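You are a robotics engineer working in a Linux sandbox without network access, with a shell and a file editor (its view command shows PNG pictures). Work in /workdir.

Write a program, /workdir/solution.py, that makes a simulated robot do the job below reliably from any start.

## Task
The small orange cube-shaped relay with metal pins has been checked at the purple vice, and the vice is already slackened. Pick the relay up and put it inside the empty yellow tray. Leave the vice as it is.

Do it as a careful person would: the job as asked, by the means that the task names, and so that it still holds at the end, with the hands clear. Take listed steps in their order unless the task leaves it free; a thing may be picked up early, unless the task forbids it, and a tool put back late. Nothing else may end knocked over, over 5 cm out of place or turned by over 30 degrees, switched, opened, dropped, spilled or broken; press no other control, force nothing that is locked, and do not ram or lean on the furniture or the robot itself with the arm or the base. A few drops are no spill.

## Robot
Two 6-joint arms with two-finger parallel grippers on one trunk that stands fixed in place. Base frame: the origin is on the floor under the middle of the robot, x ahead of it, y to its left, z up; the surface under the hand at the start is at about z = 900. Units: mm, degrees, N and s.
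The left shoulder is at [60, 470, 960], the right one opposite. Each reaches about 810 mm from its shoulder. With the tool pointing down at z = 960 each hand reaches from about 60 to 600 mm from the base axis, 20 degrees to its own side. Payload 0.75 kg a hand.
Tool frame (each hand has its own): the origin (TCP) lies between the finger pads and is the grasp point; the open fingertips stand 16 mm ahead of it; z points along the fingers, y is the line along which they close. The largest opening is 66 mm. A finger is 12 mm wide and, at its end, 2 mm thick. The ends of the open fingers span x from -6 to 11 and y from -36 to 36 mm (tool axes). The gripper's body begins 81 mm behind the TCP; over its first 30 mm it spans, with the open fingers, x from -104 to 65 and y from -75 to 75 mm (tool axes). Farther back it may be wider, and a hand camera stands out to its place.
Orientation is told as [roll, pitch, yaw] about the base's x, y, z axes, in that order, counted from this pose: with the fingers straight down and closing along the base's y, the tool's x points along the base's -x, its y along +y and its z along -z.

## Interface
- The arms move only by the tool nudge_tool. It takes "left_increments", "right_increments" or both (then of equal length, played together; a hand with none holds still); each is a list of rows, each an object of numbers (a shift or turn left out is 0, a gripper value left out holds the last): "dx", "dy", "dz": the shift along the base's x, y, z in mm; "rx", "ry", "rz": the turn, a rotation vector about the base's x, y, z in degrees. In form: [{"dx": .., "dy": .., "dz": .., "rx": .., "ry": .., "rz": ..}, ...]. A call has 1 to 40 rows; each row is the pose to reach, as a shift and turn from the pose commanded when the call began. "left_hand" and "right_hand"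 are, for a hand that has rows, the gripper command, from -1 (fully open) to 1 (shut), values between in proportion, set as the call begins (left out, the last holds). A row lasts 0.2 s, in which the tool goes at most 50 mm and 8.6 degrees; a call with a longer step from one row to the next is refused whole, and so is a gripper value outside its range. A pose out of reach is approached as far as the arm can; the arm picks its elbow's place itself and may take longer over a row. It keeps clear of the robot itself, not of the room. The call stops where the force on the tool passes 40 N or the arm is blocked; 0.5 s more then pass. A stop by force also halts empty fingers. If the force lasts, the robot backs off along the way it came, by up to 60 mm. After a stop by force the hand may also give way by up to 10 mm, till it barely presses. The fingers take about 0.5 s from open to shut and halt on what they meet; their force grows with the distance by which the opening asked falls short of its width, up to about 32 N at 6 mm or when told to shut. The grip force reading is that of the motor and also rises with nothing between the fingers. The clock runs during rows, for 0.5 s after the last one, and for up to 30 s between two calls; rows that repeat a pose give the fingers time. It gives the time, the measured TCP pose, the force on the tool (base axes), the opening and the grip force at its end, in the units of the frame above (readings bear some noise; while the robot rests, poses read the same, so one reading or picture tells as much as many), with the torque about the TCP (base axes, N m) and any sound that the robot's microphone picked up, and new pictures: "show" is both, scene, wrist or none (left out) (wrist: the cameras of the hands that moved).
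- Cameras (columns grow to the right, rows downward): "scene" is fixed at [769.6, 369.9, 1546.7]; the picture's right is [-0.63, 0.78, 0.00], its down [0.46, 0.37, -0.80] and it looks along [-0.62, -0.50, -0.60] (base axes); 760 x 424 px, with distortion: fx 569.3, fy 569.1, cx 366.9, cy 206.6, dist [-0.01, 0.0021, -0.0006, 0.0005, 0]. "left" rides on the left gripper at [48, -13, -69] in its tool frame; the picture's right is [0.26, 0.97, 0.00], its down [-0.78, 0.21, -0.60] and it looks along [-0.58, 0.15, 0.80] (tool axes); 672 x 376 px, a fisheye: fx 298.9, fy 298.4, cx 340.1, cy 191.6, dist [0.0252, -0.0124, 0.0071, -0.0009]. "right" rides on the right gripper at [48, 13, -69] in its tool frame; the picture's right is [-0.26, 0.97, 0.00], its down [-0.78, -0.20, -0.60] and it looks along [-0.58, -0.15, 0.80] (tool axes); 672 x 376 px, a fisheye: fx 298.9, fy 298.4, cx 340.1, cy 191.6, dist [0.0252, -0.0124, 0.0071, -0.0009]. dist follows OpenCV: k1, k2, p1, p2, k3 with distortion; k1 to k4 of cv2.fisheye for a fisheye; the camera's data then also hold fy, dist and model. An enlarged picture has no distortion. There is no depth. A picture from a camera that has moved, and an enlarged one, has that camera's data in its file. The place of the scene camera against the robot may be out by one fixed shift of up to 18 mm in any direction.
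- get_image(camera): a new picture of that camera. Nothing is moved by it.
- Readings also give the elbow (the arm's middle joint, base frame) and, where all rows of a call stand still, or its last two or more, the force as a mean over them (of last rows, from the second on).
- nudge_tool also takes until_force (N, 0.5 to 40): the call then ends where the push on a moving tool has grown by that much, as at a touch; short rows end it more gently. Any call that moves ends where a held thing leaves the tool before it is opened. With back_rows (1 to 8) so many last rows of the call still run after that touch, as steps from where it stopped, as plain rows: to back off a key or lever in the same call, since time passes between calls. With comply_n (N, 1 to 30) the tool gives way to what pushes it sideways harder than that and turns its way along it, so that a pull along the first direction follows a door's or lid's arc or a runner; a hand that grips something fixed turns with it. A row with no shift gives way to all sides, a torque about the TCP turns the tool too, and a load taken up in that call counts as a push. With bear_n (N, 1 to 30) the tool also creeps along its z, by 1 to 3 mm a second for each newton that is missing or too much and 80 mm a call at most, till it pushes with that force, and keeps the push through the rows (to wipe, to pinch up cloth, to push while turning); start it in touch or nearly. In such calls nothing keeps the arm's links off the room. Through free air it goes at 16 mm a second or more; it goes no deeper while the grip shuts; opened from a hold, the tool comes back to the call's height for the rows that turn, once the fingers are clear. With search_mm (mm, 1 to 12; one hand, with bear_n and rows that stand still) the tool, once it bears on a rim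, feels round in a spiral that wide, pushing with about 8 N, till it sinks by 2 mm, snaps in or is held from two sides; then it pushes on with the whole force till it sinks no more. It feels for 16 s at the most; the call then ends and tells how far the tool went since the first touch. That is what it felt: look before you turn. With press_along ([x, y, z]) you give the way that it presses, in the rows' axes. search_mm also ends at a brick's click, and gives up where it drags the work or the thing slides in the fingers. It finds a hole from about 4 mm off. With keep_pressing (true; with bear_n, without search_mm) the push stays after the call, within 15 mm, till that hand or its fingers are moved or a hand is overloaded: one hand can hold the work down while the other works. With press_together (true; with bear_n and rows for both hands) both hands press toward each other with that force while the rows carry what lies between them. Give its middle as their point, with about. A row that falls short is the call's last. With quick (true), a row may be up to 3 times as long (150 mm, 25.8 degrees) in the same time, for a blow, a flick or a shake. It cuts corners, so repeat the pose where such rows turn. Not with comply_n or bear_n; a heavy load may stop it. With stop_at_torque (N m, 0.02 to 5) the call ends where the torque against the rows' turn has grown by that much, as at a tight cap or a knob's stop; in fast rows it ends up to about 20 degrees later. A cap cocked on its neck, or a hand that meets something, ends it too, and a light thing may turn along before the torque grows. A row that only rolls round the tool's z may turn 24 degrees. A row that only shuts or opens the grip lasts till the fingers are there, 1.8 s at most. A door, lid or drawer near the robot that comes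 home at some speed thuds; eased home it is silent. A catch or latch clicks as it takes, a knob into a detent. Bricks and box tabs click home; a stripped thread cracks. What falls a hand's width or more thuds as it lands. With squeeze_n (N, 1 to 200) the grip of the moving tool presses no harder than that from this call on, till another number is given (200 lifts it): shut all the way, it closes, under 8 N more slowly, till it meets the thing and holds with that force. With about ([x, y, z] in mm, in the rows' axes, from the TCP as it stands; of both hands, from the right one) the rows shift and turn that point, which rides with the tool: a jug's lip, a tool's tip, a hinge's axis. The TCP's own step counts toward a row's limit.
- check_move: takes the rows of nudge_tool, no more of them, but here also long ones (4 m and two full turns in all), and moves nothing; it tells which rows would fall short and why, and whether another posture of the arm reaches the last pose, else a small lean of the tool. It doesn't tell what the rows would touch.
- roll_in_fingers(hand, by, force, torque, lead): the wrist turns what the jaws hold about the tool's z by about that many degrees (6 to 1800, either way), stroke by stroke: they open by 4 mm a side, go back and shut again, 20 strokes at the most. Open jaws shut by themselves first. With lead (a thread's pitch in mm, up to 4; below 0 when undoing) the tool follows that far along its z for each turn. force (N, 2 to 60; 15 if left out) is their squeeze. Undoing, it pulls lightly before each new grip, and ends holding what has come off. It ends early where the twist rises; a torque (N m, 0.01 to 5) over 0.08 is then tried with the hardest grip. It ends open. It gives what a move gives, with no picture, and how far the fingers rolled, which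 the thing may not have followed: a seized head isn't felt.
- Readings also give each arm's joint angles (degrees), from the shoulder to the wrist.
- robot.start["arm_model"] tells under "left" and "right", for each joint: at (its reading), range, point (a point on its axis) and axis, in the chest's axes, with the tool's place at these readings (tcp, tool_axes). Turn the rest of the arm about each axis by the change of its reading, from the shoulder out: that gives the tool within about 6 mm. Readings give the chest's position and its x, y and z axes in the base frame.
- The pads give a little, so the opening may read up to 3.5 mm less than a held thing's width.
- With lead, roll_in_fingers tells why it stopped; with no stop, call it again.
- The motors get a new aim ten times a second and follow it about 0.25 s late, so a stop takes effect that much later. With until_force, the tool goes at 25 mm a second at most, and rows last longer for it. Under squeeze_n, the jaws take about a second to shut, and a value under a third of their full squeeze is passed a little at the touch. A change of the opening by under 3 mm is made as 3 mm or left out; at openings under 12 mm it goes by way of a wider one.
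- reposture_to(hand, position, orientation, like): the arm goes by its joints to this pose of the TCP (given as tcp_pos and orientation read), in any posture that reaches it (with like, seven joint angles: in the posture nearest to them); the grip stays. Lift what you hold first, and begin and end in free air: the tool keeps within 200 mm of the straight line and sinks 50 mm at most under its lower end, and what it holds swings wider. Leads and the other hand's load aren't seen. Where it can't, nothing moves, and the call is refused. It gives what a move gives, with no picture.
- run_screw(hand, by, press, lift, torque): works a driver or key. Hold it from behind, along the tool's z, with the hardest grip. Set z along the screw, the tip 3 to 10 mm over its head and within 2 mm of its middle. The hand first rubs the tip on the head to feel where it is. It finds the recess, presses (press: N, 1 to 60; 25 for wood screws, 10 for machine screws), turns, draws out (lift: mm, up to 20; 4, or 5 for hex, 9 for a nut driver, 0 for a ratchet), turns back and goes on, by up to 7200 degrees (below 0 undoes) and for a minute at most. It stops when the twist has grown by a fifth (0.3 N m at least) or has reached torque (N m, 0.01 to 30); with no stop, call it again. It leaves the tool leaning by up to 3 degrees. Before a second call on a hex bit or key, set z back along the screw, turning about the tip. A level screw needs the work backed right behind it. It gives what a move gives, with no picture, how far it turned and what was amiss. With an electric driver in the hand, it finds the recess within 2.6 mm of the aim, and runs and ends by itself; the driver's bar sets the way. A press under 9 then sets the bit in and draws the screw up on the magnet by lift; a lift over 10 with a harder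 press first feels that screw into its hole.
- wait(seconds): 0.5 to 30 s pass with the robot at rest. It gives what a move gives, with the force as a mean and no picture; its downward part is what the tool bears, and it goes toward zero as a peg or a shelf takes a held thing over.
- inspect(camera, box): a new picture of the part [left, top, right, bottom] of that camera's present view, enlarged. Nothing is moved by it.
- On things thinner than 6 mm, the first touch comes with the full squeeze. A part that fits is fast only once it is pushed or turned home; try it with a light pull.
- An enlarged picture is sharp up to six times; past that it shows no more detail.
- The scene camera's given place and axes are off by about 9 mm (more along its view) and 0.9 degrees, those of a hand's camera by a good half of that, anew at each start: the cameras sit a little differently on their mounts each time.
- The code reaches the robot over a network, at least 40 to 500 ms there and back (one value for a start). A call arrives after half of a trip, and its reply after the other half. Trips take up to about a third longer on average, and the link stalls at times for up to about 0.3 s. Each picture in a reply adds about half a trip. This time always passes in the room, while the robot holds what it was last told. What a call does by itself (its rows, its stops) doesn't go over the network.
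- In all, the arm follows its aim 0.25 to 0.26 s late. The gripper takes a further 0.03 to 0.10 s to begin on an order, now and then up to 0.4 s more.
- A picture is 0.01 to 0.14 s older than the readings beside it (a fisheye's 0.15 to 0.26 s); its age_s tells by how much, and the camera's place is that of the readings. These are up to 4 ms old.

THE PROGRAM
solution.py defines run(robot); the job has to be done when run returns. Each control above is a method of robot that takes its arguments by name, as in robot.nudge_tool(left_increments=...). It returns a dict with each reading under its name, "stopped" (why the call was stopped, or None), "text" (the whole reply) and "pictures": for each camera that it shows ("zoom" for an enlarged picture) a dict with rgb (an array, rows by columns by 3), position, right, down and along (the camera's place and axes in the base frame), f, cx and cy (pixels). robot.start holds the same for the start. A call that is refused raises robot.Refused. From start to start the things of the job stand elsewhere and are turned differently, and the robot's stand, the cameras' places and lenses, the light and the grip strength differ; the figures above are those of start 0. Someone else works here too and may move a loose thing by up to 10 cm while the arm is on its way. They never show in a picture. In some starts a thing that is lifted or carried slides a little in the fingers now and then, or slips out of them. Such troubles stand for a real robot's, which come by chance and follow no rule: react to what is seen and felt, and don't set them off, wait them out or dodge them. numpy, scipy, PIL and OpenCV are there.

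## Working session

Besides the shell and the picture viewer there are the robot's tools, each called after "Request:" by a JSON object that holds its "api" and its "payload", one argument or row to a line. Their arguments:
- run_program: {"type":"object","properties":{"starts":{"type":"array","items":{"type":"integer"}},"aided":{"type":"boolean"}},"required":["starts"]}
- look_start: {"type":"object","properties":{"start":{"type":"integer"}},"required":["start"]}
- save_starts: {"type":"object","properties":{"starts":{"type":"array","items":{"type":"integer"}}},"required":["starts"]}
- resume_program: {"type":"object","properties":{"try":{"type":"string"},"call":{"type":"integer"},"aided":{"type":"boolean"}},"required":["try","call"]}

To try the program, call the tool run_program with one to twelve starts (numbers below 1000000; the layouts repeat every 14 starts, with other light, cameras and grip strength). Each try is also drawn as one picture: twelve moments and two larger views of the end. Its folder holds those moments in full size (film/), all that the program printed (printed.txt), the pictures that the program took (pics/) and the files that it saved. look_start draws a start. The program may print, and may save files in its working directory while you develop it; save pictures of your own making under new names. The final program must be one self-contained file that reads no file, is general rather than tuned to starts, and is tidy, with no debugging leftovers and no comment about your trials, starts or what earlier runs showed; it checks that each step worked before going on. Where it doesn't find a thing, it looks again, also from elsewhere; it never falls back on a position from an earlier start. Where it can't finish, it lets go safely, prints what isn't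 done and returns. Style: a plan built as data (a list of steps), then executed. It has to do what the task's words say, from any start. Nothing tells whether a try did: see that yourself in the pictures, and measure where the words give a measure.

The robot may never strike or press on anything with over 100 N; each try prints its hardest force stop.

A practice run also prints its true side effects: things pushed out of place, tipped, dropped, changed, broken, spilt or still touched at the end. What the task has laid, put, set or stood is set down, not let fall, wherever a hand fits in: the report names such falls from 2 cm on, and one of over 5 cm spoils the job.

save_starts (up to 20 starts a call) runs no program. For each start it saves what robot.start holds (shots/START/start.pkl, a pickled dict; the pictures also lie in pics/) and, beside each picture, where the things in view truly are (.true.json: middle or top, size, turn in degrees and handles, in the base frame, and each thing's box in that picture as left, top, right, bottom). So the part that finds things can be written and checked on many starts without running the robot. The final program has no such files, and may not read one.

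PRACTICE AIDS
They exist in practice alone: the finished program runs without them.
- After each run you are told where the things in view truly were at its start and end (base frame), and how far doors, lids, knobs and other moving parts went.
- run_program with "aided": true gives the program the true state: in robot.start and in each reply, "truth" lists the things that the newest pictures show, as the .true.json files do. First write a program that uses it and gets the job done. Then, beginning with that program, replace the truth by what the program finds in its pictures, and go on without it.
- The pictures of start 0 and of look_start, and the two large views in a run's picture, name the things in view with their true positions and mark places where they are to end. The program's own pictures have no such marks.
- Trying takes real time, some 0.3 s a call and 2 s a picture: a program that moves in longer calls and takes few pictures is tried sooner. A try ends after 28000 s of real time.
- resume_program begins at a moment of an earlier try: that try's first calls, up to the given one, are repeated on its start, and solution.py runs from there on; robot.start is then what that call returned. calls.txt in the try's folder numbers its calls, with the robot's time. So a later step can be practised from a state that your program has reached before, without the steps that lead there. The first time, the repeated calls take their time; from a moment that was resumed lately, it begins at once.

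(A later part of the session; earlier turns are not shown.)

Request:
{"api": "run_program", "payload": {
  "starts": [0,1,3,4,5,7,8,10]
}}

```text
start 0: the program ran to its end; ended at 112 s after 58 calls; force stops 0; side effects: none; picture: runs/012_start0/film.png
truly, at the start (base frame, mm): relay middle [282.0, 230.0, 1064.0], turned -90.0 degrees; yellow parts tray middle [402.0, -33.0, 918.0], turned -85.0 degrees; vice jaw middle [311.0, 225.0, 977.0], slid to 12.0 (shut 0.0, open 80.0); vice screw bar middle [200.0, 225.0, 952.0], turned to 720.0 degrees (shut 0.0, open 200.0); long screw middle [345.0, 357.0, 903.0], turned -32.0 degrees; bent steel pipe middle [345.0, 399.0, 909.0], turned -90.0 degrees; plastic plug middle [428.0, 349.0, 903.0], turned -90.0 degrees; steel pin middle [429.0, 383.0, 905.0], turned 7.0 degrees; wide tape roll middle [401.0, 493.0, 946.0], turned -90.0 degrees; small pulley middle [595.0, 290.0, 910.0], turned -90.0 degrees; rubber pad middle [524.0, 426.0, 908.0], turned -72.0 degrees; cracked cart bracket middle [630.0, -299.0, 919.0], turned -82.0 degrees
truly, at the end (base frame, mm): relay middle [399.0, -34.0, 917.0], turned -146.0 degrees; yellow parts tray middle [402.0, -33.0, 918.0], turned -85.0 degrees; vice jaw middle [311.0, 225.0, 977.0], slid to 12.0 (shut 0.0, open 80.0); vice screw bar middle [200.0, 225.0, 952.0], turned to 720.0 degrees (shut 0.0, open 200.0); cracked cart bracket middle [630.0, -299.0, 919.0], turned -82.0 degrees
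truly, parts that move: vice jaw slides from 0 (shut) to 80 (open) mm: 12 at the start, 12 to 12 on the way, 12 at the end; vice screw bar turns from 0 (shut) to 200 (open) degrees: 720 at the start, 720 to 720 on the way, 720 at the end
trouble {'kind': 'drop', 'n': 2} [-87.  49.   0.]
forced drop at [ 294.  210. 1104.] look at the tray
Setback: the relay slipped out of the fingers
Done: the relay lies in the yellow tray.

start 1: the program ran to its end; ended at 106 s after 65 calls; force stops 0; side effects: none; picture: runs/012_start1/film.png
truly, at the start (base frame, mm): relay middle [232.0, 180.0, 1064.0], turned -90.0 degrees; yellow parts tray middle [360.0, -34.0, 918.0], turned 11.0 degrees; vice jaw middle [261.0, 175.0, 977.0], slid to 12.0 (shut 0.0, open 80.0); long screw middle [295.0, 307.0, 903.0], turned -32.0 degrees; bent steel pipe middle [295.0, 349.0, 909.0], turned -90.0 degrees; plastic plug middle [378.0, 299.0, 903.0], turned -90.0 degrees; wide tape roll middle [351.0, 443.0, 946.0], turned -90.0 degrees; steel pin middle [379.0, 333.0, 905.0], turned 7.0 degrees; vice screw bar middle [150.0, 175.0, 952.0], turned to 720.0 degrees (shut 0.0, open 200.0); rubber pad middle [474.0, 376.0, 908.0], turned -72.0 degrees; nail middle [541.0, 287.0, 902.0], turned 74.0 degrees; small pulley middle [545.0, 240.0, 910.0], turned -90.0 degrees; plastic pipe stub middle [576.0, 328.0, 910.0], turned -106.0 degrees; tin can middle [449.0, 576.0, 967.0], turned -90.0 degrees; cracked cart bracket middle [580.0, -349.0, 919.0], turned -82.0 degrees; ball bearing middle [610.0, 228.0, 906.0], turned -90.0 degrees
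truly, at the end (base frame, mm): relay middle [368.0, -51.0, 917.0], turned -147.0 degrees; yellow parts tray middle [360.0, -34.0, 918.0], turned 11.0 degrees; wide tape roll middle [351.0, 443.0, 946.0], turned -90.0 degrees; bent steel pipe middle [295.0, 349.0, 909.0], turned -90.0 degrees; long screw middle [295.0, 307.0, 903.0], turned -32.0 degrees; steel pin middle [379.0, 333.0, 905.0], turned 7.0 degrees; vice jaw middle [261.0, 175.0, 977.0], slid to 12.0 (shut 0.0, open 80.0); plastic plug middle [378.0, 299.0, 903.0], turned -90.0 degrees; rubber pad middle [474.0, 376.0, 908.0], turned -72.0 degrees; vice screw bar middle [150.0, 175.0, 952.0], turned to 720.0 degrees (shut 0.0, open 200.0); cracked cart bracket middle [580.0, -349.0, 919.0], turned -82.0 degrees; pump oil can middle [633.0, 474.0, 954.0], turned 48.0 degrees; plastic pipe stub middle [576.0, 328.0, 910.0], turned -106.0 degrees; small pulley middle [545.0, 240.0, 910.0], turned -90.0 degrees
truly, parts that move: vice jaw slides from 0 (shut) to 80 (open) mm: 12 at the start, 12 to 12 on the way, 12 at the end; vice screw bar turns from 0 (shut) to 200 (open) degrees: 720 at the start, 720 to 720 on the way, 720 at the end
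trouble {'kind': 'drop', 'n': 2} [-95.  30.   0.]
forced drop at [ 244.  159. 1104.] look at the tray
Setback: the relay slipped out of the fingers
Done: the relay lies in the yellow tray.

start 3: the program ran to its end; ended at 169 s after 98 calls; force stops 0; side effects: yellow tray was pushed out of place; relay was dropped, not set down; picture: runs/012_start3/film.png
truly, at the start (base frame, mm): relay middle [432.0, 180.0, 1064.0], turned -90.0 degrees; yellow parts tray middle [532.0, -30.0, 918.0], turned 138.0 degrees; vice screw bar middle [350.0, 175.0, 952.0], turned to 720.0 degrees (shut 0.0, open 200.0); vice jaw middle [461.0, 175.0, 977.0], slid to 12.0 (shut 0.0, open 80.0); long screw middle [495.0, 307.0, 903.0], turned -32.0 degrees; bent steel pipe middle [495.0, 349.0, 909.0], turned -90.0 degrees
truly, at the end (base frame, mm): relay middle [573.0, -92.0, 917.0], turned -130.0 degrees; yellow parts tray middle [546.0, -109.0, 918.0], turned 152.0 degrees; vice screw bar middle [350.0, 175.0, 952.0], turned to 720.0 degrees (shut 0.0, open 200.0); bent steel pipe middle [495.0, 349.0, 909.0], turned -90.0 degrees; wide tape roll middle [551.0, 443.0, 946.0], turned -90.0 degrees; vice jaw middle [461.0, 175.0, 977.0], slid to 12.0 (shut 0.0, open 80.0); thread die middle [494.0, 665.0, 904.0], turned -90.0 degrees
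truly, parts that move: vice screw bar turns from 0 (shut) to 200 (open) degrees: 720 at the start, 720 to 720 on the way, 720 at the end; vice jaw slides from 0 (shut) to 80 (open) mm: 12 at the start, 12 to 12 on the way, 12 at the end
trouble {'kind': 'drop', 'n': 3} [-98.  22.   0.]
forced drop at [ 502.  -15. 1123.] look at the tray
Setback: the relay slipped out of the fingers
Setback: the relay has moved
Setback: the right arm fell short
Setback: the hand did not settle at the relay
Not done: the relay has not been seen safely in the yellow tray, since the arms cannot reach both the relay and the tray.

start 4: the program ran to its end; ended at 133 s after 77 calls; force stops 1, the hardest at 40 N; side effects: none; picture: runs/012_start4/film.png
truly, at the start (base frame, mm): relay middle [482.0, 30.0, 1064.0], turned -90.0 degrees; yellow parts tray middle [595.0, -257.0, 918.0], turned -65.0 degrees; vice screw bar middle [400.0, 25.0, 952.0], turned to 720.0 degrees (shut 0.0, open 200.0); vice jaw middle [511.0, 25.0, 977.0], slid to 12.0 (shut 0.0, open 80.0); thread die middle [544.0, 515.0, 904.0], turned -90.0 degrees; drill bit middle [506.0, 630.0, 902.0], turned 6.0 degrees; drill bit middle [504.0, 636.0, 902.0], turned 6.0 degrees; tap wrench middle [587.0, 512.0, 919.0], turned -60.0 degrees; plastic offcut middle [560.0, 631.0, 902.0], turned -122.0 degrees; wide tape roll middle [601.0, 293.0, 946.0], turned -90.0 degrees; bent steel pipe middle [545.0, 199.0, 909.0], turned -90.0 degrees; hex nut middle [611.0, 648.0, 909.0], turned 17.0 degrees
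truly, at the end (base frame, mm): relay middle [655.0, 40.0, 1025.0], turned 165.0 degrees; yellow parts tray middle [595.0, -257.0, 918.0], turned -65.0 degrees; tap wrench middle [587.0, 512.0, 919.0], turned -60.0 degrees; wide tape roll middle [601.0, 293.0, 946.0], turned -90.0 degrees
truly, parts that move: vice screw bar turns from 0 (shut) to 200 (open) degrees: 720 at the start, 720 to 720 on the way, 720 at the end; vice jaw slides from 0 (shut) to 80 (open) mm: 12 at the start, 12 to 12 on the way, 12 at the end
trouble {'kind': 'drop', 'n': 2} [ 39. -92.   0.]
Setback: the left arm was stopped: stopped in row 5 (left hand): the force on the tool passed its limit at 40 N (the readings are from after the stop); the commanded pose is now the measured one
forced drop at [ 517.    4. 1113.] hold the relay out to the other hand
Setback: the relay slipped out of the fingers
Setback: the relay is not where it was
Not done: the relay has not been seen safely in the yellow tray, since the arms cannot reach both the relay and the tray.

start 5: the program ran to its end; ended at 100 s after 65 calls; force stops 0; side effects: none; picture: runs/012_start5/film.png
truly, at the start (base frame, mm): relay middle [382.0, 630.0, 1064.0], turned -90.0 degrees; yellow parts tray middle [477.0, 342.0, 918.0], turned -82.0 degrees; vice screw bar middle [300.0, 625.0, 952.0], turned to 720.0 degrees (shut 0.0, open 200.0); vice jaw middle [411.0, 625.0, 977.0], slid to 12.0 (shut 0.0, open 80.0)
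truly, at the end (base frame, mm): relay middle [482.0, 334.0, 917.0], turned -114.0 degrees; yellow parts tray middle [477.0, 342.0, 918.0], turned -81.0 degrees; vice screw bar middle [300.0, 625.0, 952.0], turned to 720.0 degrees (shut 0.0, open 200.0); vice jaw middle [411.0, 625.0, 977.0], slid to 12.0 (shut 0.0, open 80.0)
truly, parts that move: vice screw bar turns from 0 (shut) to 200 (open) degrees: 720 at the start, 720 to 720 on the way, 720 at the end; vice jaw slides from 0 (shut) to 80 (open) mm: 12 at the start, 12 to 12 on the way, 12 at the end
trouble {'kind': 'drop', 'n': 3} [32. 95.  0.]
forced drop at [ 458.  335. 1024.] bring the relay over the tray
Setback: the relay slipped out of the fingers
Done: the relay lies in the yellow tray.

start 7: the program ran to its end; ended at 76 s after 34 calls; force stops 0; side effects: relay was dropped, not set down; picture: runs/012_start7/film.png
truly, at the start (base frame, mm): relay middle [482.0, 130.0, 1064.0], turned -90.0 degrees; yellow parts tray middle [556.0, -90.0, 918.0], turned 20.0 degrees; vice screw bar middle [400.0, 125.0, 952.0], turned to 720.0 degrees (shut 0.0, open 200.0); vice jaw middle [511.0, 125.0, 977.0], slid to 12.0 (shut 0.0, open 80.0); long screw middle [545.0, 257.0, 903.0], turned -32.0 degrees; bent steel pipe middle [545.0, 299.0, 909.0], turned -90.0 degrees; plastic plug middle [628.0, 249.0, 903.0], turned -90.0 degrees; wide tape roll middle [601.0, 393.0, 946.0], turned -90.0 degrees; steel pin middle [629.0, 283.0, 905.0], turned 7.0 degrees
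truly, at the end (base frame, mm): relay middle [586.0, 12.0, 914.0], turned 9.0 degrees; yellow parts tray middle [563.0, -109.0, 918.0], turned 16.0 degrees; vice screw bar middle [400.0, 125.0, 952.0], turned to 720.0 degrees (shut 0.0, open 200.0); bent steel pipe middle [545.0, 299.0, 909.0], turned -90.0 degrees; wide tape roll middle [601.0, 393.0, 946.0], turned -90.0 degrees; long screw middle [545.0, 257.0, 903.0], turned -32.0 degrees; thread die middle [544.0, 615.0, 904.0], turned -90.0 degrees
truly, parts that move: vice screw bar turns from 0 (shut) to 200 (open) degrees: 720 at the start, 720 to 720 on the way, 720 at the end; vice jaw slides from 0 (shut) to 80 (open) mm: 12 at the start, 12 to 12 on the way, 12 at the end
trouble {'kind': 'drop', 'n': 2} [-46.  89.   0.]
forced drop at [ 516.   58. 1103.] hold the relay out to the other hand
Setback: the relay slipped out of the fingers
Not done: the relay has not been seen safely in the yellow tray, since the arms cannot reach both the relay and the tray.

start 8: the program ran to its end; ended at 169 s after 88 calls; force stops 1, the hardest at 40 N; side effects: yellow tray was pushed out of place; picture: runs/012_start8/film.png
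truly, at the start (base frame, mm): relay middle [382.0, 130.0, 1064.0], turned -90.0 degrees; yellow parts tray middle [444.0, -93.0, 918.0], turned 91.0 degrees; vice screw bar middle [300.0, 125.0, 952.0], turned to 720.0 degrees (shut 0.0, open 200.0); vice jaw middle [411.0, 125.0, 977.0], slid to 12.0 (shut 0.0, open 80.0); long screw middle [446.0, 257.0, 903.0], turned -32.0 degrees; bent steel pipe middle [445.0, 299.0, 909.0], turned -90.0 degrees; plastic plug middle [528.0, 249.0, 903.0], turned -90.0 degrees; steel pin middle [529.0, 283.0, 905.0], turned 7.0 degrees; wide tape roll middle [501.0, 393.0, 946.0], turned -90.0 degrees; rubber pad middle [624.0, 326.0, 908.0], turned -72.0 degrees
truly, at the end (base frame, mm): relay middle [592.0, -147.0, 923.0], turned -54.0 degrees; yellow parts tray middle [634.0, -203.0, 930.0], turned 36.0 degrees; wide tape roll middle [501.0, 393.0, 946.0], turned -90.0 degrees; bent steel pipe middle [445.0, 299.0, 909.0], turned -90.0 degrees; thread die middle [444.0, 615.0, 904.0], turned -90.0 degrees; tap wrench middle [487.0, 612.0, 919.0], turned -60.0 degrees; vice screw bar middle [300.0, 125.0, 952.0], turned to 720.0 degrees (shut 0.0, open 200.0); vice jaw middle [411.0, 125.0, 977.0], slid to 12.0 (shut 0.0, open 80.0); tin can middle [599.0, 526.0, 967.0], turned -90.0 degrees; drill bit middle [406.0, 730.0, 902.0], turned 6.0 degrees; steel pin middle [529.0, 283.0, 905.0], turned 7.0 degrees; drill bit middle [405.0, 736.0, 902.0], turned 6.0 degrees; drill bit middle [403.0, 743.0, 902.0], turned 6.0 degrees; drill bit middle [402.0, 750.0, 902.0], turned 6.0 degrees
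truly, parts that move: vice screw bar turns from 0 (shut) to 200 (open) degrees: 720 at the start, 720 to 720 on the way, 720 at the end; vice jaw slides from 0 (shut) to 80 (open) mm: 12 at the start, 12 to 12 on the way, 12 at the end
trouble {'kind': 'drop', 'n': 4} [94. 34.  0.]
forced drop at [ 443. -101.  999.] bring the relay over the tray
Setback: the relay slipped out of the fingers
Setback: the right arm was stopped: stopped in row 15 (right hand): the force on the tool passed its limit at 40 N (the readings are from after the stop); the commanded pose is now the measured one
Setback: the tray is out of the right arm's reach
Setback: the right arm fell short
Not done: the relay has not been seen safely in the yellow tray, since the arms cannot reach both the relay and the tray.

start 10: the program ran to its end; ended at 128 s after 77 calls; force stops 0; side effects: none; picture: runs/012_start10/film.png
truly, at the start (base frame, mm): relay middle [332.0, 180.0, 1064.0], turned -90.0 degrees; yellow parts tray middle [427.0, -122.0, 918.0], turned 55.0 degrees; vice screw bar middle [250.0, 175.0, 952.0], turned to 720.0 degrees (shut 0.0, open 200.0); vice jaw middle [361.0, 175.0, 977.0], slid to 12.0 (shut 0.0, open 80.0); long screw middle [395.0, 307.0, 903.0], turned -32.0 degrees; bent steel pipe middle [395.0, 349.0, 909.0], turned -90.0 degrees; plastic plug middle [478.0, 299.0, 903.0], turned -90.0 degrees; steel pin middle [479.0, 333.0, 905.0], turned 7.0 degrees; wide tape roll middle [451.0, 443.0, 946.0], turned -90.0 degrees
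truly, at the end (base frame, mm): relay middle [431.0, -125.0, 922.0], turned -136.0 degrees; yellow parts tray middle [427.0, -122.0, 918.0], turned 55.0 degrees; wide tape roll middle [451.0, 443.0, 946.0], turned -90.0 degrees; bent steel pipe middle [395.0, 349.0, 909.0], turned -90.0 degrees; long screw middle [395.0, 307.0, 903.0], turned -32.0 degrees; vice screw bar middle [250.0, 175.0, 952.0], turned to 720.0 degrees (shut 0.0, open 200.0); vice jaw middle [361.0, 175.0, 977.0], slid to 12.0 (shut 0.0, open 80.0); steel pin middle [479.0, 333.0, 905.0], turned 7.0 degrees; thread die middle [394.0, 665.0, 904.0], turned -90.0 degrees; tap wrench middle [437.0, 662.0, 919.0], turned -60.0 degrees; plastic plug middle [478.0, 299.0, 903.0], turned -90.0 degrees; tin can middle [549.0, 576.0, 967.0], turned -90.0 degrees; rubber pad middle [574.0, 376.0, 908.0], turned -72.0 degrees
truly, parts that move: vice screw bar turns from 0 (shut) to 200 (open) degrees: 720 at the start, 720 to 720 on the way, 720 at the end; vice jaw slides from 0 (shut) to 80 (open) mm: 12 at the start, 12 to 12 on the way, 12 at the end
trouble {'kind': 'drop', 'n': 2} [59. 81.  0.]
forced drop at [ 339.  172. 1103.] hold the relay out to the other hand
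Setback: the relay slipped out of the fingers
Done: the relay lies in the yellow tray.
```

```bash
cd /workdir && for r in 3 8; do echo == $r; sed -n '/^forced drop/,$p' runs/012_start$r/dev.txt | cut -c1-140; done
```

```text
== 3
forced drop
    t=66.5 r n=2 [499.3, -21.6, 1130.0] [64.9, -40.7, -4.3] F=[-6, -4, -7] gap=65.9,40.0 {'right_hand': -0.2}  [('heard', 'thud')]
    t=70.1 r n=14 [437.7, -105.8, 1142.8] [1.3, -20.9, 46.1] F=[-15, -16, -14] gap=65.9,0.0 {'right_hand': 1.0}  
Setback: the relay slipped out of the fingers
    t=72.0 r n=4 [437.5, -105.4, 1143.0] [1.1, -21.0, 46.2] F=[-11, -13, -12] gap=65.9,65.9 {'right_hand': -1.0}  
    t=74.6 r n=9 [397.0, -146.2, 1203.6] [1.0, -19.0, 46.5] F=[-3, -2, -11] gap=65.9,65.9   
      relay[53] None score 0.38
      relay[55] None score 0.32
    t=81.5 r n=16 [247.2, -447.9, 1199.4] [-0.1, -2.3, -0.1] F=[9, 2, 11] gap=65.9,65.9   
      relay[59] None score 0.38
      relay[61] None score 0.31
    t=88.2 r n=16 [393.4, -168.8, 1120.2] [0.0, -9.2, 43.4] F=[-14, -13, -12] gap=65.9,65.9   
      relay[65] [570.1, -35.0, 900.3] rot [3.9, 2.7, 37.4] score 0.69
      tray[67] [515.0, -10.0, 918.0] rot [0.0, -0.0, 46.6] score 0.69
move the free hand aside
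close in on the relay
    t=94.2 r n=10 [494.6, -89.7, 1000.5] [-0.2, -30.5, 37.9] F=[3, 2, 6] gap=65.9,65.9   
      relay[71] [586.4, -44.0, 903.6] rot [1.3, 1.4, 33.9] score 0.68
      miss [  44.1   15.3 -124.3] [-0.4 -1.4 -4.2]
    t=98.8 r n=10 [560.3, -60.8, 942.8] [1.7, -28.5, 33.5] F=[-24, -18, -4] gap=65.9,65.9   
      relay[75] [589.4, -42.7, 909.8] rot [2.2, 2.4, 35.1] score 0.70
      miss [ 16.4   3.1 -35.8] [ 1.5 -0.2  0.1]
    t=104.5 r n=16 [568.7, -61.0, 956.1] [3.0, -28.2, 33.1] F=[-25, -20, -6] gap=65.9,65.9   
      relay[79] [588.2, -43.3, 911.6] rot [1.6, 2.5, 34.6] score 0.68
      miss [  4.3  -1.9 -42.4] [-0.4 -0.2  0.3]
    t=108.1 r n=6 [590.7, -45.0, 948.7] [2.4, -31.0, 33.8] F=[-21, -17, 8] gap=65.9,65.9   
      relay[83] [608.3, -28.4, 910.9] rot [3.2, 2.7, 37.6] score 0.69
      miss [  5.   -0.2 -35.1] [ 2.7 -2.8  1.3]
Setback: the relay has moved
    t=111.3 r n=4 [590.9, -44.8, 948.7] [2.3, -31.1, 34.0] F=[-15, -12, 9] gap=65.9,65.9 {'right_hand': -1.0}  
    t=113.7 r n=8 [558.7, -70.3, 969.4] [2.3, -26.7, 33.7] F=[25, 20, 3] gap=65.9,65.9   
Setback: the right arm fell short
    t=115.2 r n=4 [558.4, -70.4, 969.5] [2.3, -26.7, 33.7] F=[22, 17, 2] gap=65.9,65.9 {'right_hand': -1.0}  
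    t=117.6 r n=8 [532.4, -91.6, 1040.9] [2.3, -26.4, 33.7] F=[12, 10, -1] gap=65.9,65.9   
move the free hand aside
close in on the relay
    t=119.4 r n=5 [533.8, -88.1, 986.9] [5.3, -38.1, 34.1] F=[19, 15, 2] gap=65.9,65.9   
      relay[91] [586.4, -47.6, 907.6] rot [2.1, 2.3, 34.1] score 0.69
      miss [  5.1  -0.3 -94. ] [-3.3  0.3 -1.6]
    t=123.1 r n=7 [555.5, -73.5, 964.1] [3.3, -39.8, 32.3] F=[-17, -14, -3] gap=65.9,65.9   
      relay[95] [590.0, -49.0, 908.1] rot [3.3, 2.6, 35.6] score 0.70
      miss [ -0.1   3.2 -61. ] [ 1.7 -1.4  0. ]
    t=128.3 r n=15 [561.2, -69.7, 949.4] [4.7, -38.9, 32.4] F=[-18, -14, -3] gap=65.9,65.9   
      relay[99] [590.2, -48.5, 908.9] rot [1.9, 1.8, 33.5] score 0.69
      miss [  4.7   0.1 -44.5] [-2.2 -0.2 -0.6]
    t=131.9 r n=6 [587.5, -52.3, 917.0] [3.1, -38.5, 31.8] F=[-21, -18, -2] gap=65.9,65.9   
      relay[103] [615.1, -46.1, 908.7] rot [0.9, 0.8, 31.0] score 0.63
      miss [ 17.9   9.1 -13.6] [-2.8  1.  -1.3]
    t=136.7 r n=11 [609.4, -45.7, 917.7] [1.1, -39.6, 30.3] F=[-25, -20, -4] gap=65.9,65.9   
      relay[107] [617.8, -49.3, 910.2] rot [0.8, 1.6, 37.2] score 0.56
      miss [0.8 7.2 1.1] [ 4.2 -1.   4.6]
    t=141.5 r n=12 [615.0, -52.7, 918.9] [1.6, -38.9, 36.1] F=[-26, -20, -3] gap=65.9,65.9   
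      relay[111] [615.1, -60.2, 911.5] rot [1.3, 1.8, 40.5] score 0.58
      miss [-6.1  5.3  6.8] [ 2.5 -0.2  2.3]
    t=146.3 r n=13 [613.0, -64.2, 921.2] [2.7, -38.6, 38.6] F=[-25, -17, -2] gap=65.9,65.9   
      relay[115] [607.6, -74.5, 912.5] rot [2.3, 1.3, 43.8] score 0.55
      miss [-11.7   3.4   9.8] [2.6 0.8 2.5]
    t=151.1 r n=13 [604.3, -77.8, 920.7] [3.2, -39.5, 41.7] F=[-24, -16, -1] gap=65.9,65.9   
      relay[119] [597.3, -90.6, 913.3] rot [2.4, 2.1, 41.8] score 0.58
      miss [-13.4   5.2  12.5] [-1.  -0.6 -1.8]
    t=156.3 r n=14 [592.6, -94.2, 921.4] [3.5, -38.6, 40.1] F=[-19, -13, 0] gap=65.9,65.9   
      relay[123] [587.2, -102.0, 913.1] rot [2.2, 1.4, 42.4] score 0.57
      miss [-10.3   2.3   8.9] [-0.1  0.8  0.3]
Setback: the hand did not settle at the relay
    t=159.4 r n=4 [593.1, -93.7, 921.7] [3.5, -38.7, 40.0] F=[-16, -10, 0] gap=65.9,65.9 {'right_hand': -1.0}  
    t=161.8 r n=8 [562.1, -125.1, 968.2] [3.7, -37.7, 39.8] F=[18, 13, -1] gap=65.9,65.9   
take the empty fingers away
set the relay down safely
clear the left hand away
clear the right hand away
    t=164.4 r n=9 [561.3, -126.8, 1142.4] [3.6, -38.8, 39.8] F=[-25, -16, -17] gap=65.9,65.9   
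    t=169.2 r n=20 [253.8, -441.3, 1187.0] [-0.2, -0.7, 0.1] F=[8, 3, 10] gap=65.9,65.9   
Not done: the relay has not been seen safely in the yellow tray, since the arms cannot reach both the relay and the tray.
== 8
forced drop
    t=76.9 r n=2 [443.9, -100.4, 1000.5] [-0.2, -14.8, 44.7] F=[7, 6, 7] gap=65.8,40.0 {'right_hand': -0.2}  
    t=78.1 r n=2 [446.1, -97.9, 997.4] [0.0, -15.4, 44.3] F=[4, 3, 8] gap=65.8,0.0 {'right_hand': 1.0}  
Setback: the relay slipped out of the fingers
    t=80.0 r n=4 [445.8, -97.7, 995.5] [0.0, -15.2, 43.7] F=[-4, -4, 0] gap=65.8,65.8 {'right_hand': -1.0}  
    t=82.3 r n=8 [432.9, -109.7, 1047.5] [0.0, -12.5, 43.7] F=[-1, -1, -10] gap=65.8,65.8   
      relay[59] [383.6, -72.2, 916.5] rot [1.0, -0.5, 25.2] score 0.49
      tray[61] [444.5, -79.6, 918.0] rot [0.0, 0.0, 0.9] score 0.65
move the free hand aside
close in on the relay
    t=89.5 r n=18 [406.9, -130.4, 1033.4] [0.9, -22.9, 114.7] F=[-18, -11, -7] gap=65.8,65.8   
      relay[65] [380.8, -87.8, 913.4] rot [-2.5, 0.3, 29.7] score 0.63
      miss [  13.     0.  -120.4] [ 1.8 -5.1  4.3]
    t=93.3 r n=9 [391.5, -104.4, 968.8] [0.7, -18.4, 119.5] F=[5, 2, 7] gap=65.8,65.8   
      relay[69] [381.2, -87.5, 914.8] rot [-2.6, 1.1, 30.2] score 0.62
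      miss [  5.4   1.  -48.1] [ 1.3 -0.5  0. ]
    t=96.9 r n=7 [373.5, -81.3, 944.7] [1.1, -18.9, 120.0] F=[-5, -2, 26] gap=65.8,66.0   
      relay[73] [369.8, -70.1, 920.7] rot [-5.7, -27.9, 27.2] score 0.64
      miss [  9.4  -4.  -15.2] [-25.5 -11.5   6.2]
    t=102.2 r n=15 [342.8, -65.3, 929.9] [-24.1, -8.1, 123.9] F=[-1, 4, -2] gap=65.8,66.0  stopped in row 15 (right hand): the force on the 
Setback: the right arm was stopped: stopped in row 15 (right hand): the force on the tool passed its limit at 40 N (the readings are from af
    t=103.7 r n=4 [342.5, -65.7, 929.9] [-23.9, -8.1, 123.8] F=[-2, 3, -3] gap=65.8,66.0 {'right_hand': -1.0}  
    t=106.1 r n=8 [326.8, -95.3, 993.6] [-22.9, -7.3, 123.3] F=[1, -1, -10] gap=65.8,65.8   
move the free hand aside
close in on the relay
    t=107.9 r n=5 [363.2, -139.4, 1021.3] [-27.2, -16.1, 128.4] F=[11, 11, 2] gap=65.8,65.8   
      relay[80] [334.1, -69.5, 911.0] rot [-1.5, -3.4, 22.0] score 0.63
      miss [  19.4  -11.1 -125.1] [ 18.2   7.6 -16.3]
    t=111.9 r n=9 [339.7, -100.5, 963.8] [-4.5, -27.4, 113.4] F=[-13, -12, -4] gap=65.8,65.8   
      relay[84] [334.0, -66.5, 914.7] rot [-1.4, -0.7, 23.6] score 0.56
      miss [  8.7   7.2 -50.6] [4.4 1.2 0.3]
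    t=117.5 r n=15 [347.5, -91.7, 967.4] [-1.1, -28.9, 114.6] F=[3, 2, 8] gap=65.8,65.8   
      relay[88] [334.4, -67.2, 914.8] rot [-2.0, 0.5, 25.2] score 0.64
      miss [  2.3  -1.3 -50.3] [ 2.2 -0.6  0. ]
    t=121.4 r n=7 [333.7, -68.8, 922.2] [1.5, -28.5, 114.0] F=[-6, -8, 3] gap=65.8,65.8   
      relay[92] [334.6, -65.9, 915.8] rot [-0.9, 0.1, 24.2] score 0.63
      miss [1.7 2.1 2.3] [-1.1  0.7  0. ]
grip the relay
    t=129.6 r n=4 [332.9, -67.7, 922.0] [1.7, -28.7, 113.7] F=[1, -1, 6] gap=65.8,30.0 {'right_hand': 1.0}  
      pad in relay [-2.1 -0.3 -2.8] pins [-0. -1. -0.]
lift the relay
    t=131.9 r n=8 [330.7, -70.7, 937.1] [4.5, -27.4, 112.4] F=[-1, -2, -11] gap=65.8,29.8   
      relay[97] [330.7, -68.0, 931.6] rot [-2.1, 2.5, 23.5] score 0.58
      pad in relay [-1.1 -0.5 -3.5] z [-0.02  0.48 -0.88]
look at the tray
    t=136.1 r n=10 [335.6, -66.1, 1142.2] [2.0, -28.0, 113.5] F=[-19, -18, -18] gap=65.8,29.8   
    t=140.4 r n=18 [399.7, -138.5, 1127.8] [-0.6, -10.1, 46.7] F=[-12, -12, -12] gap=65.8,29.8   
      relay[102] [403.9, -139.0, 1119.4] rot [-16.5, 3.8, -42.5] score 0.52
      pad in relay [-3.1 -3.3 -1.8] z [-0.03  0.45 -0.89]
      tray[103] [685.3, 37.1, 918.0] rot [0.0, 0.0, 139.3] score 0.72
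bring the relay over the tray
Setback: the tray is out of the right arm's reach
take the empty fingers away
set the relay down safely
    t=146.9 r n=12 [586.3, -144.8, 973.6] [0.4, -26.2, 38.4] F=[-23, -12, -5] gap=65.8,29.8   
    t=148.9 r n=6 [592.9, -144.2, 948.7] [-0.1, -28.6, 39.0] F=[6, 2, 6] gap=65.8,29.8   
    t=151.8 r n=11 [593.9, -144.0, 938.1] [-0.7, -29.2, 39.7] F=[-1, 0, 6] gap=65.8,29.8 {'bear_n': 3, 'press_along': [0, 0, -1]}  
    t=154.7 r n=11 [594.6, -143.6, 935.2] [-1.0, -29.5, 40.0] F=[3, 3, 9] gap=65.8,30.0 {'bear_n': 3, 'press_along': [0, 0, -1]}  
    t=157.7 r n=11 [594.8, -143.6, 934.6] [-1.1, -29.6, 40.2] F=[3, 2, 8] gap=65.8,30.0 {'bear_n': 3, 'press_along': [0, 0, -1]}  
    t=159.4 r n=4 [593.1, -143.3, 929.8] [-0.3, -29.2, 39.5] F=[-7, -4, 4] gap=65.8,46.0 {'right_hand': -0.39393939393939403}  
    t=162.7 r n=13 [593.4, -143.1, 1018.6] [-0.1, -28.0, 39.3] F=[-24, -13, -11] gap=65.8,46.0   
clear the left hand away
clear the right hand away
    t=164.8 r n=7 [554.0, -166.5, 1106.2] [0.3, -26.0, 39.0] F=[-3, -2, -10] gap=65.8,46.0   
    t=169.3 r n=19 [250.2, -444.8, 1210.1] [-0.7, -3.0, 0.3] F=[10, 5, 12] gap=65.8,46.0   
Setback: the right arm fell short
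Not done: the relay has not been seen safely in the yellow tray, since the arms cannot reach both the relay and the tray.
```

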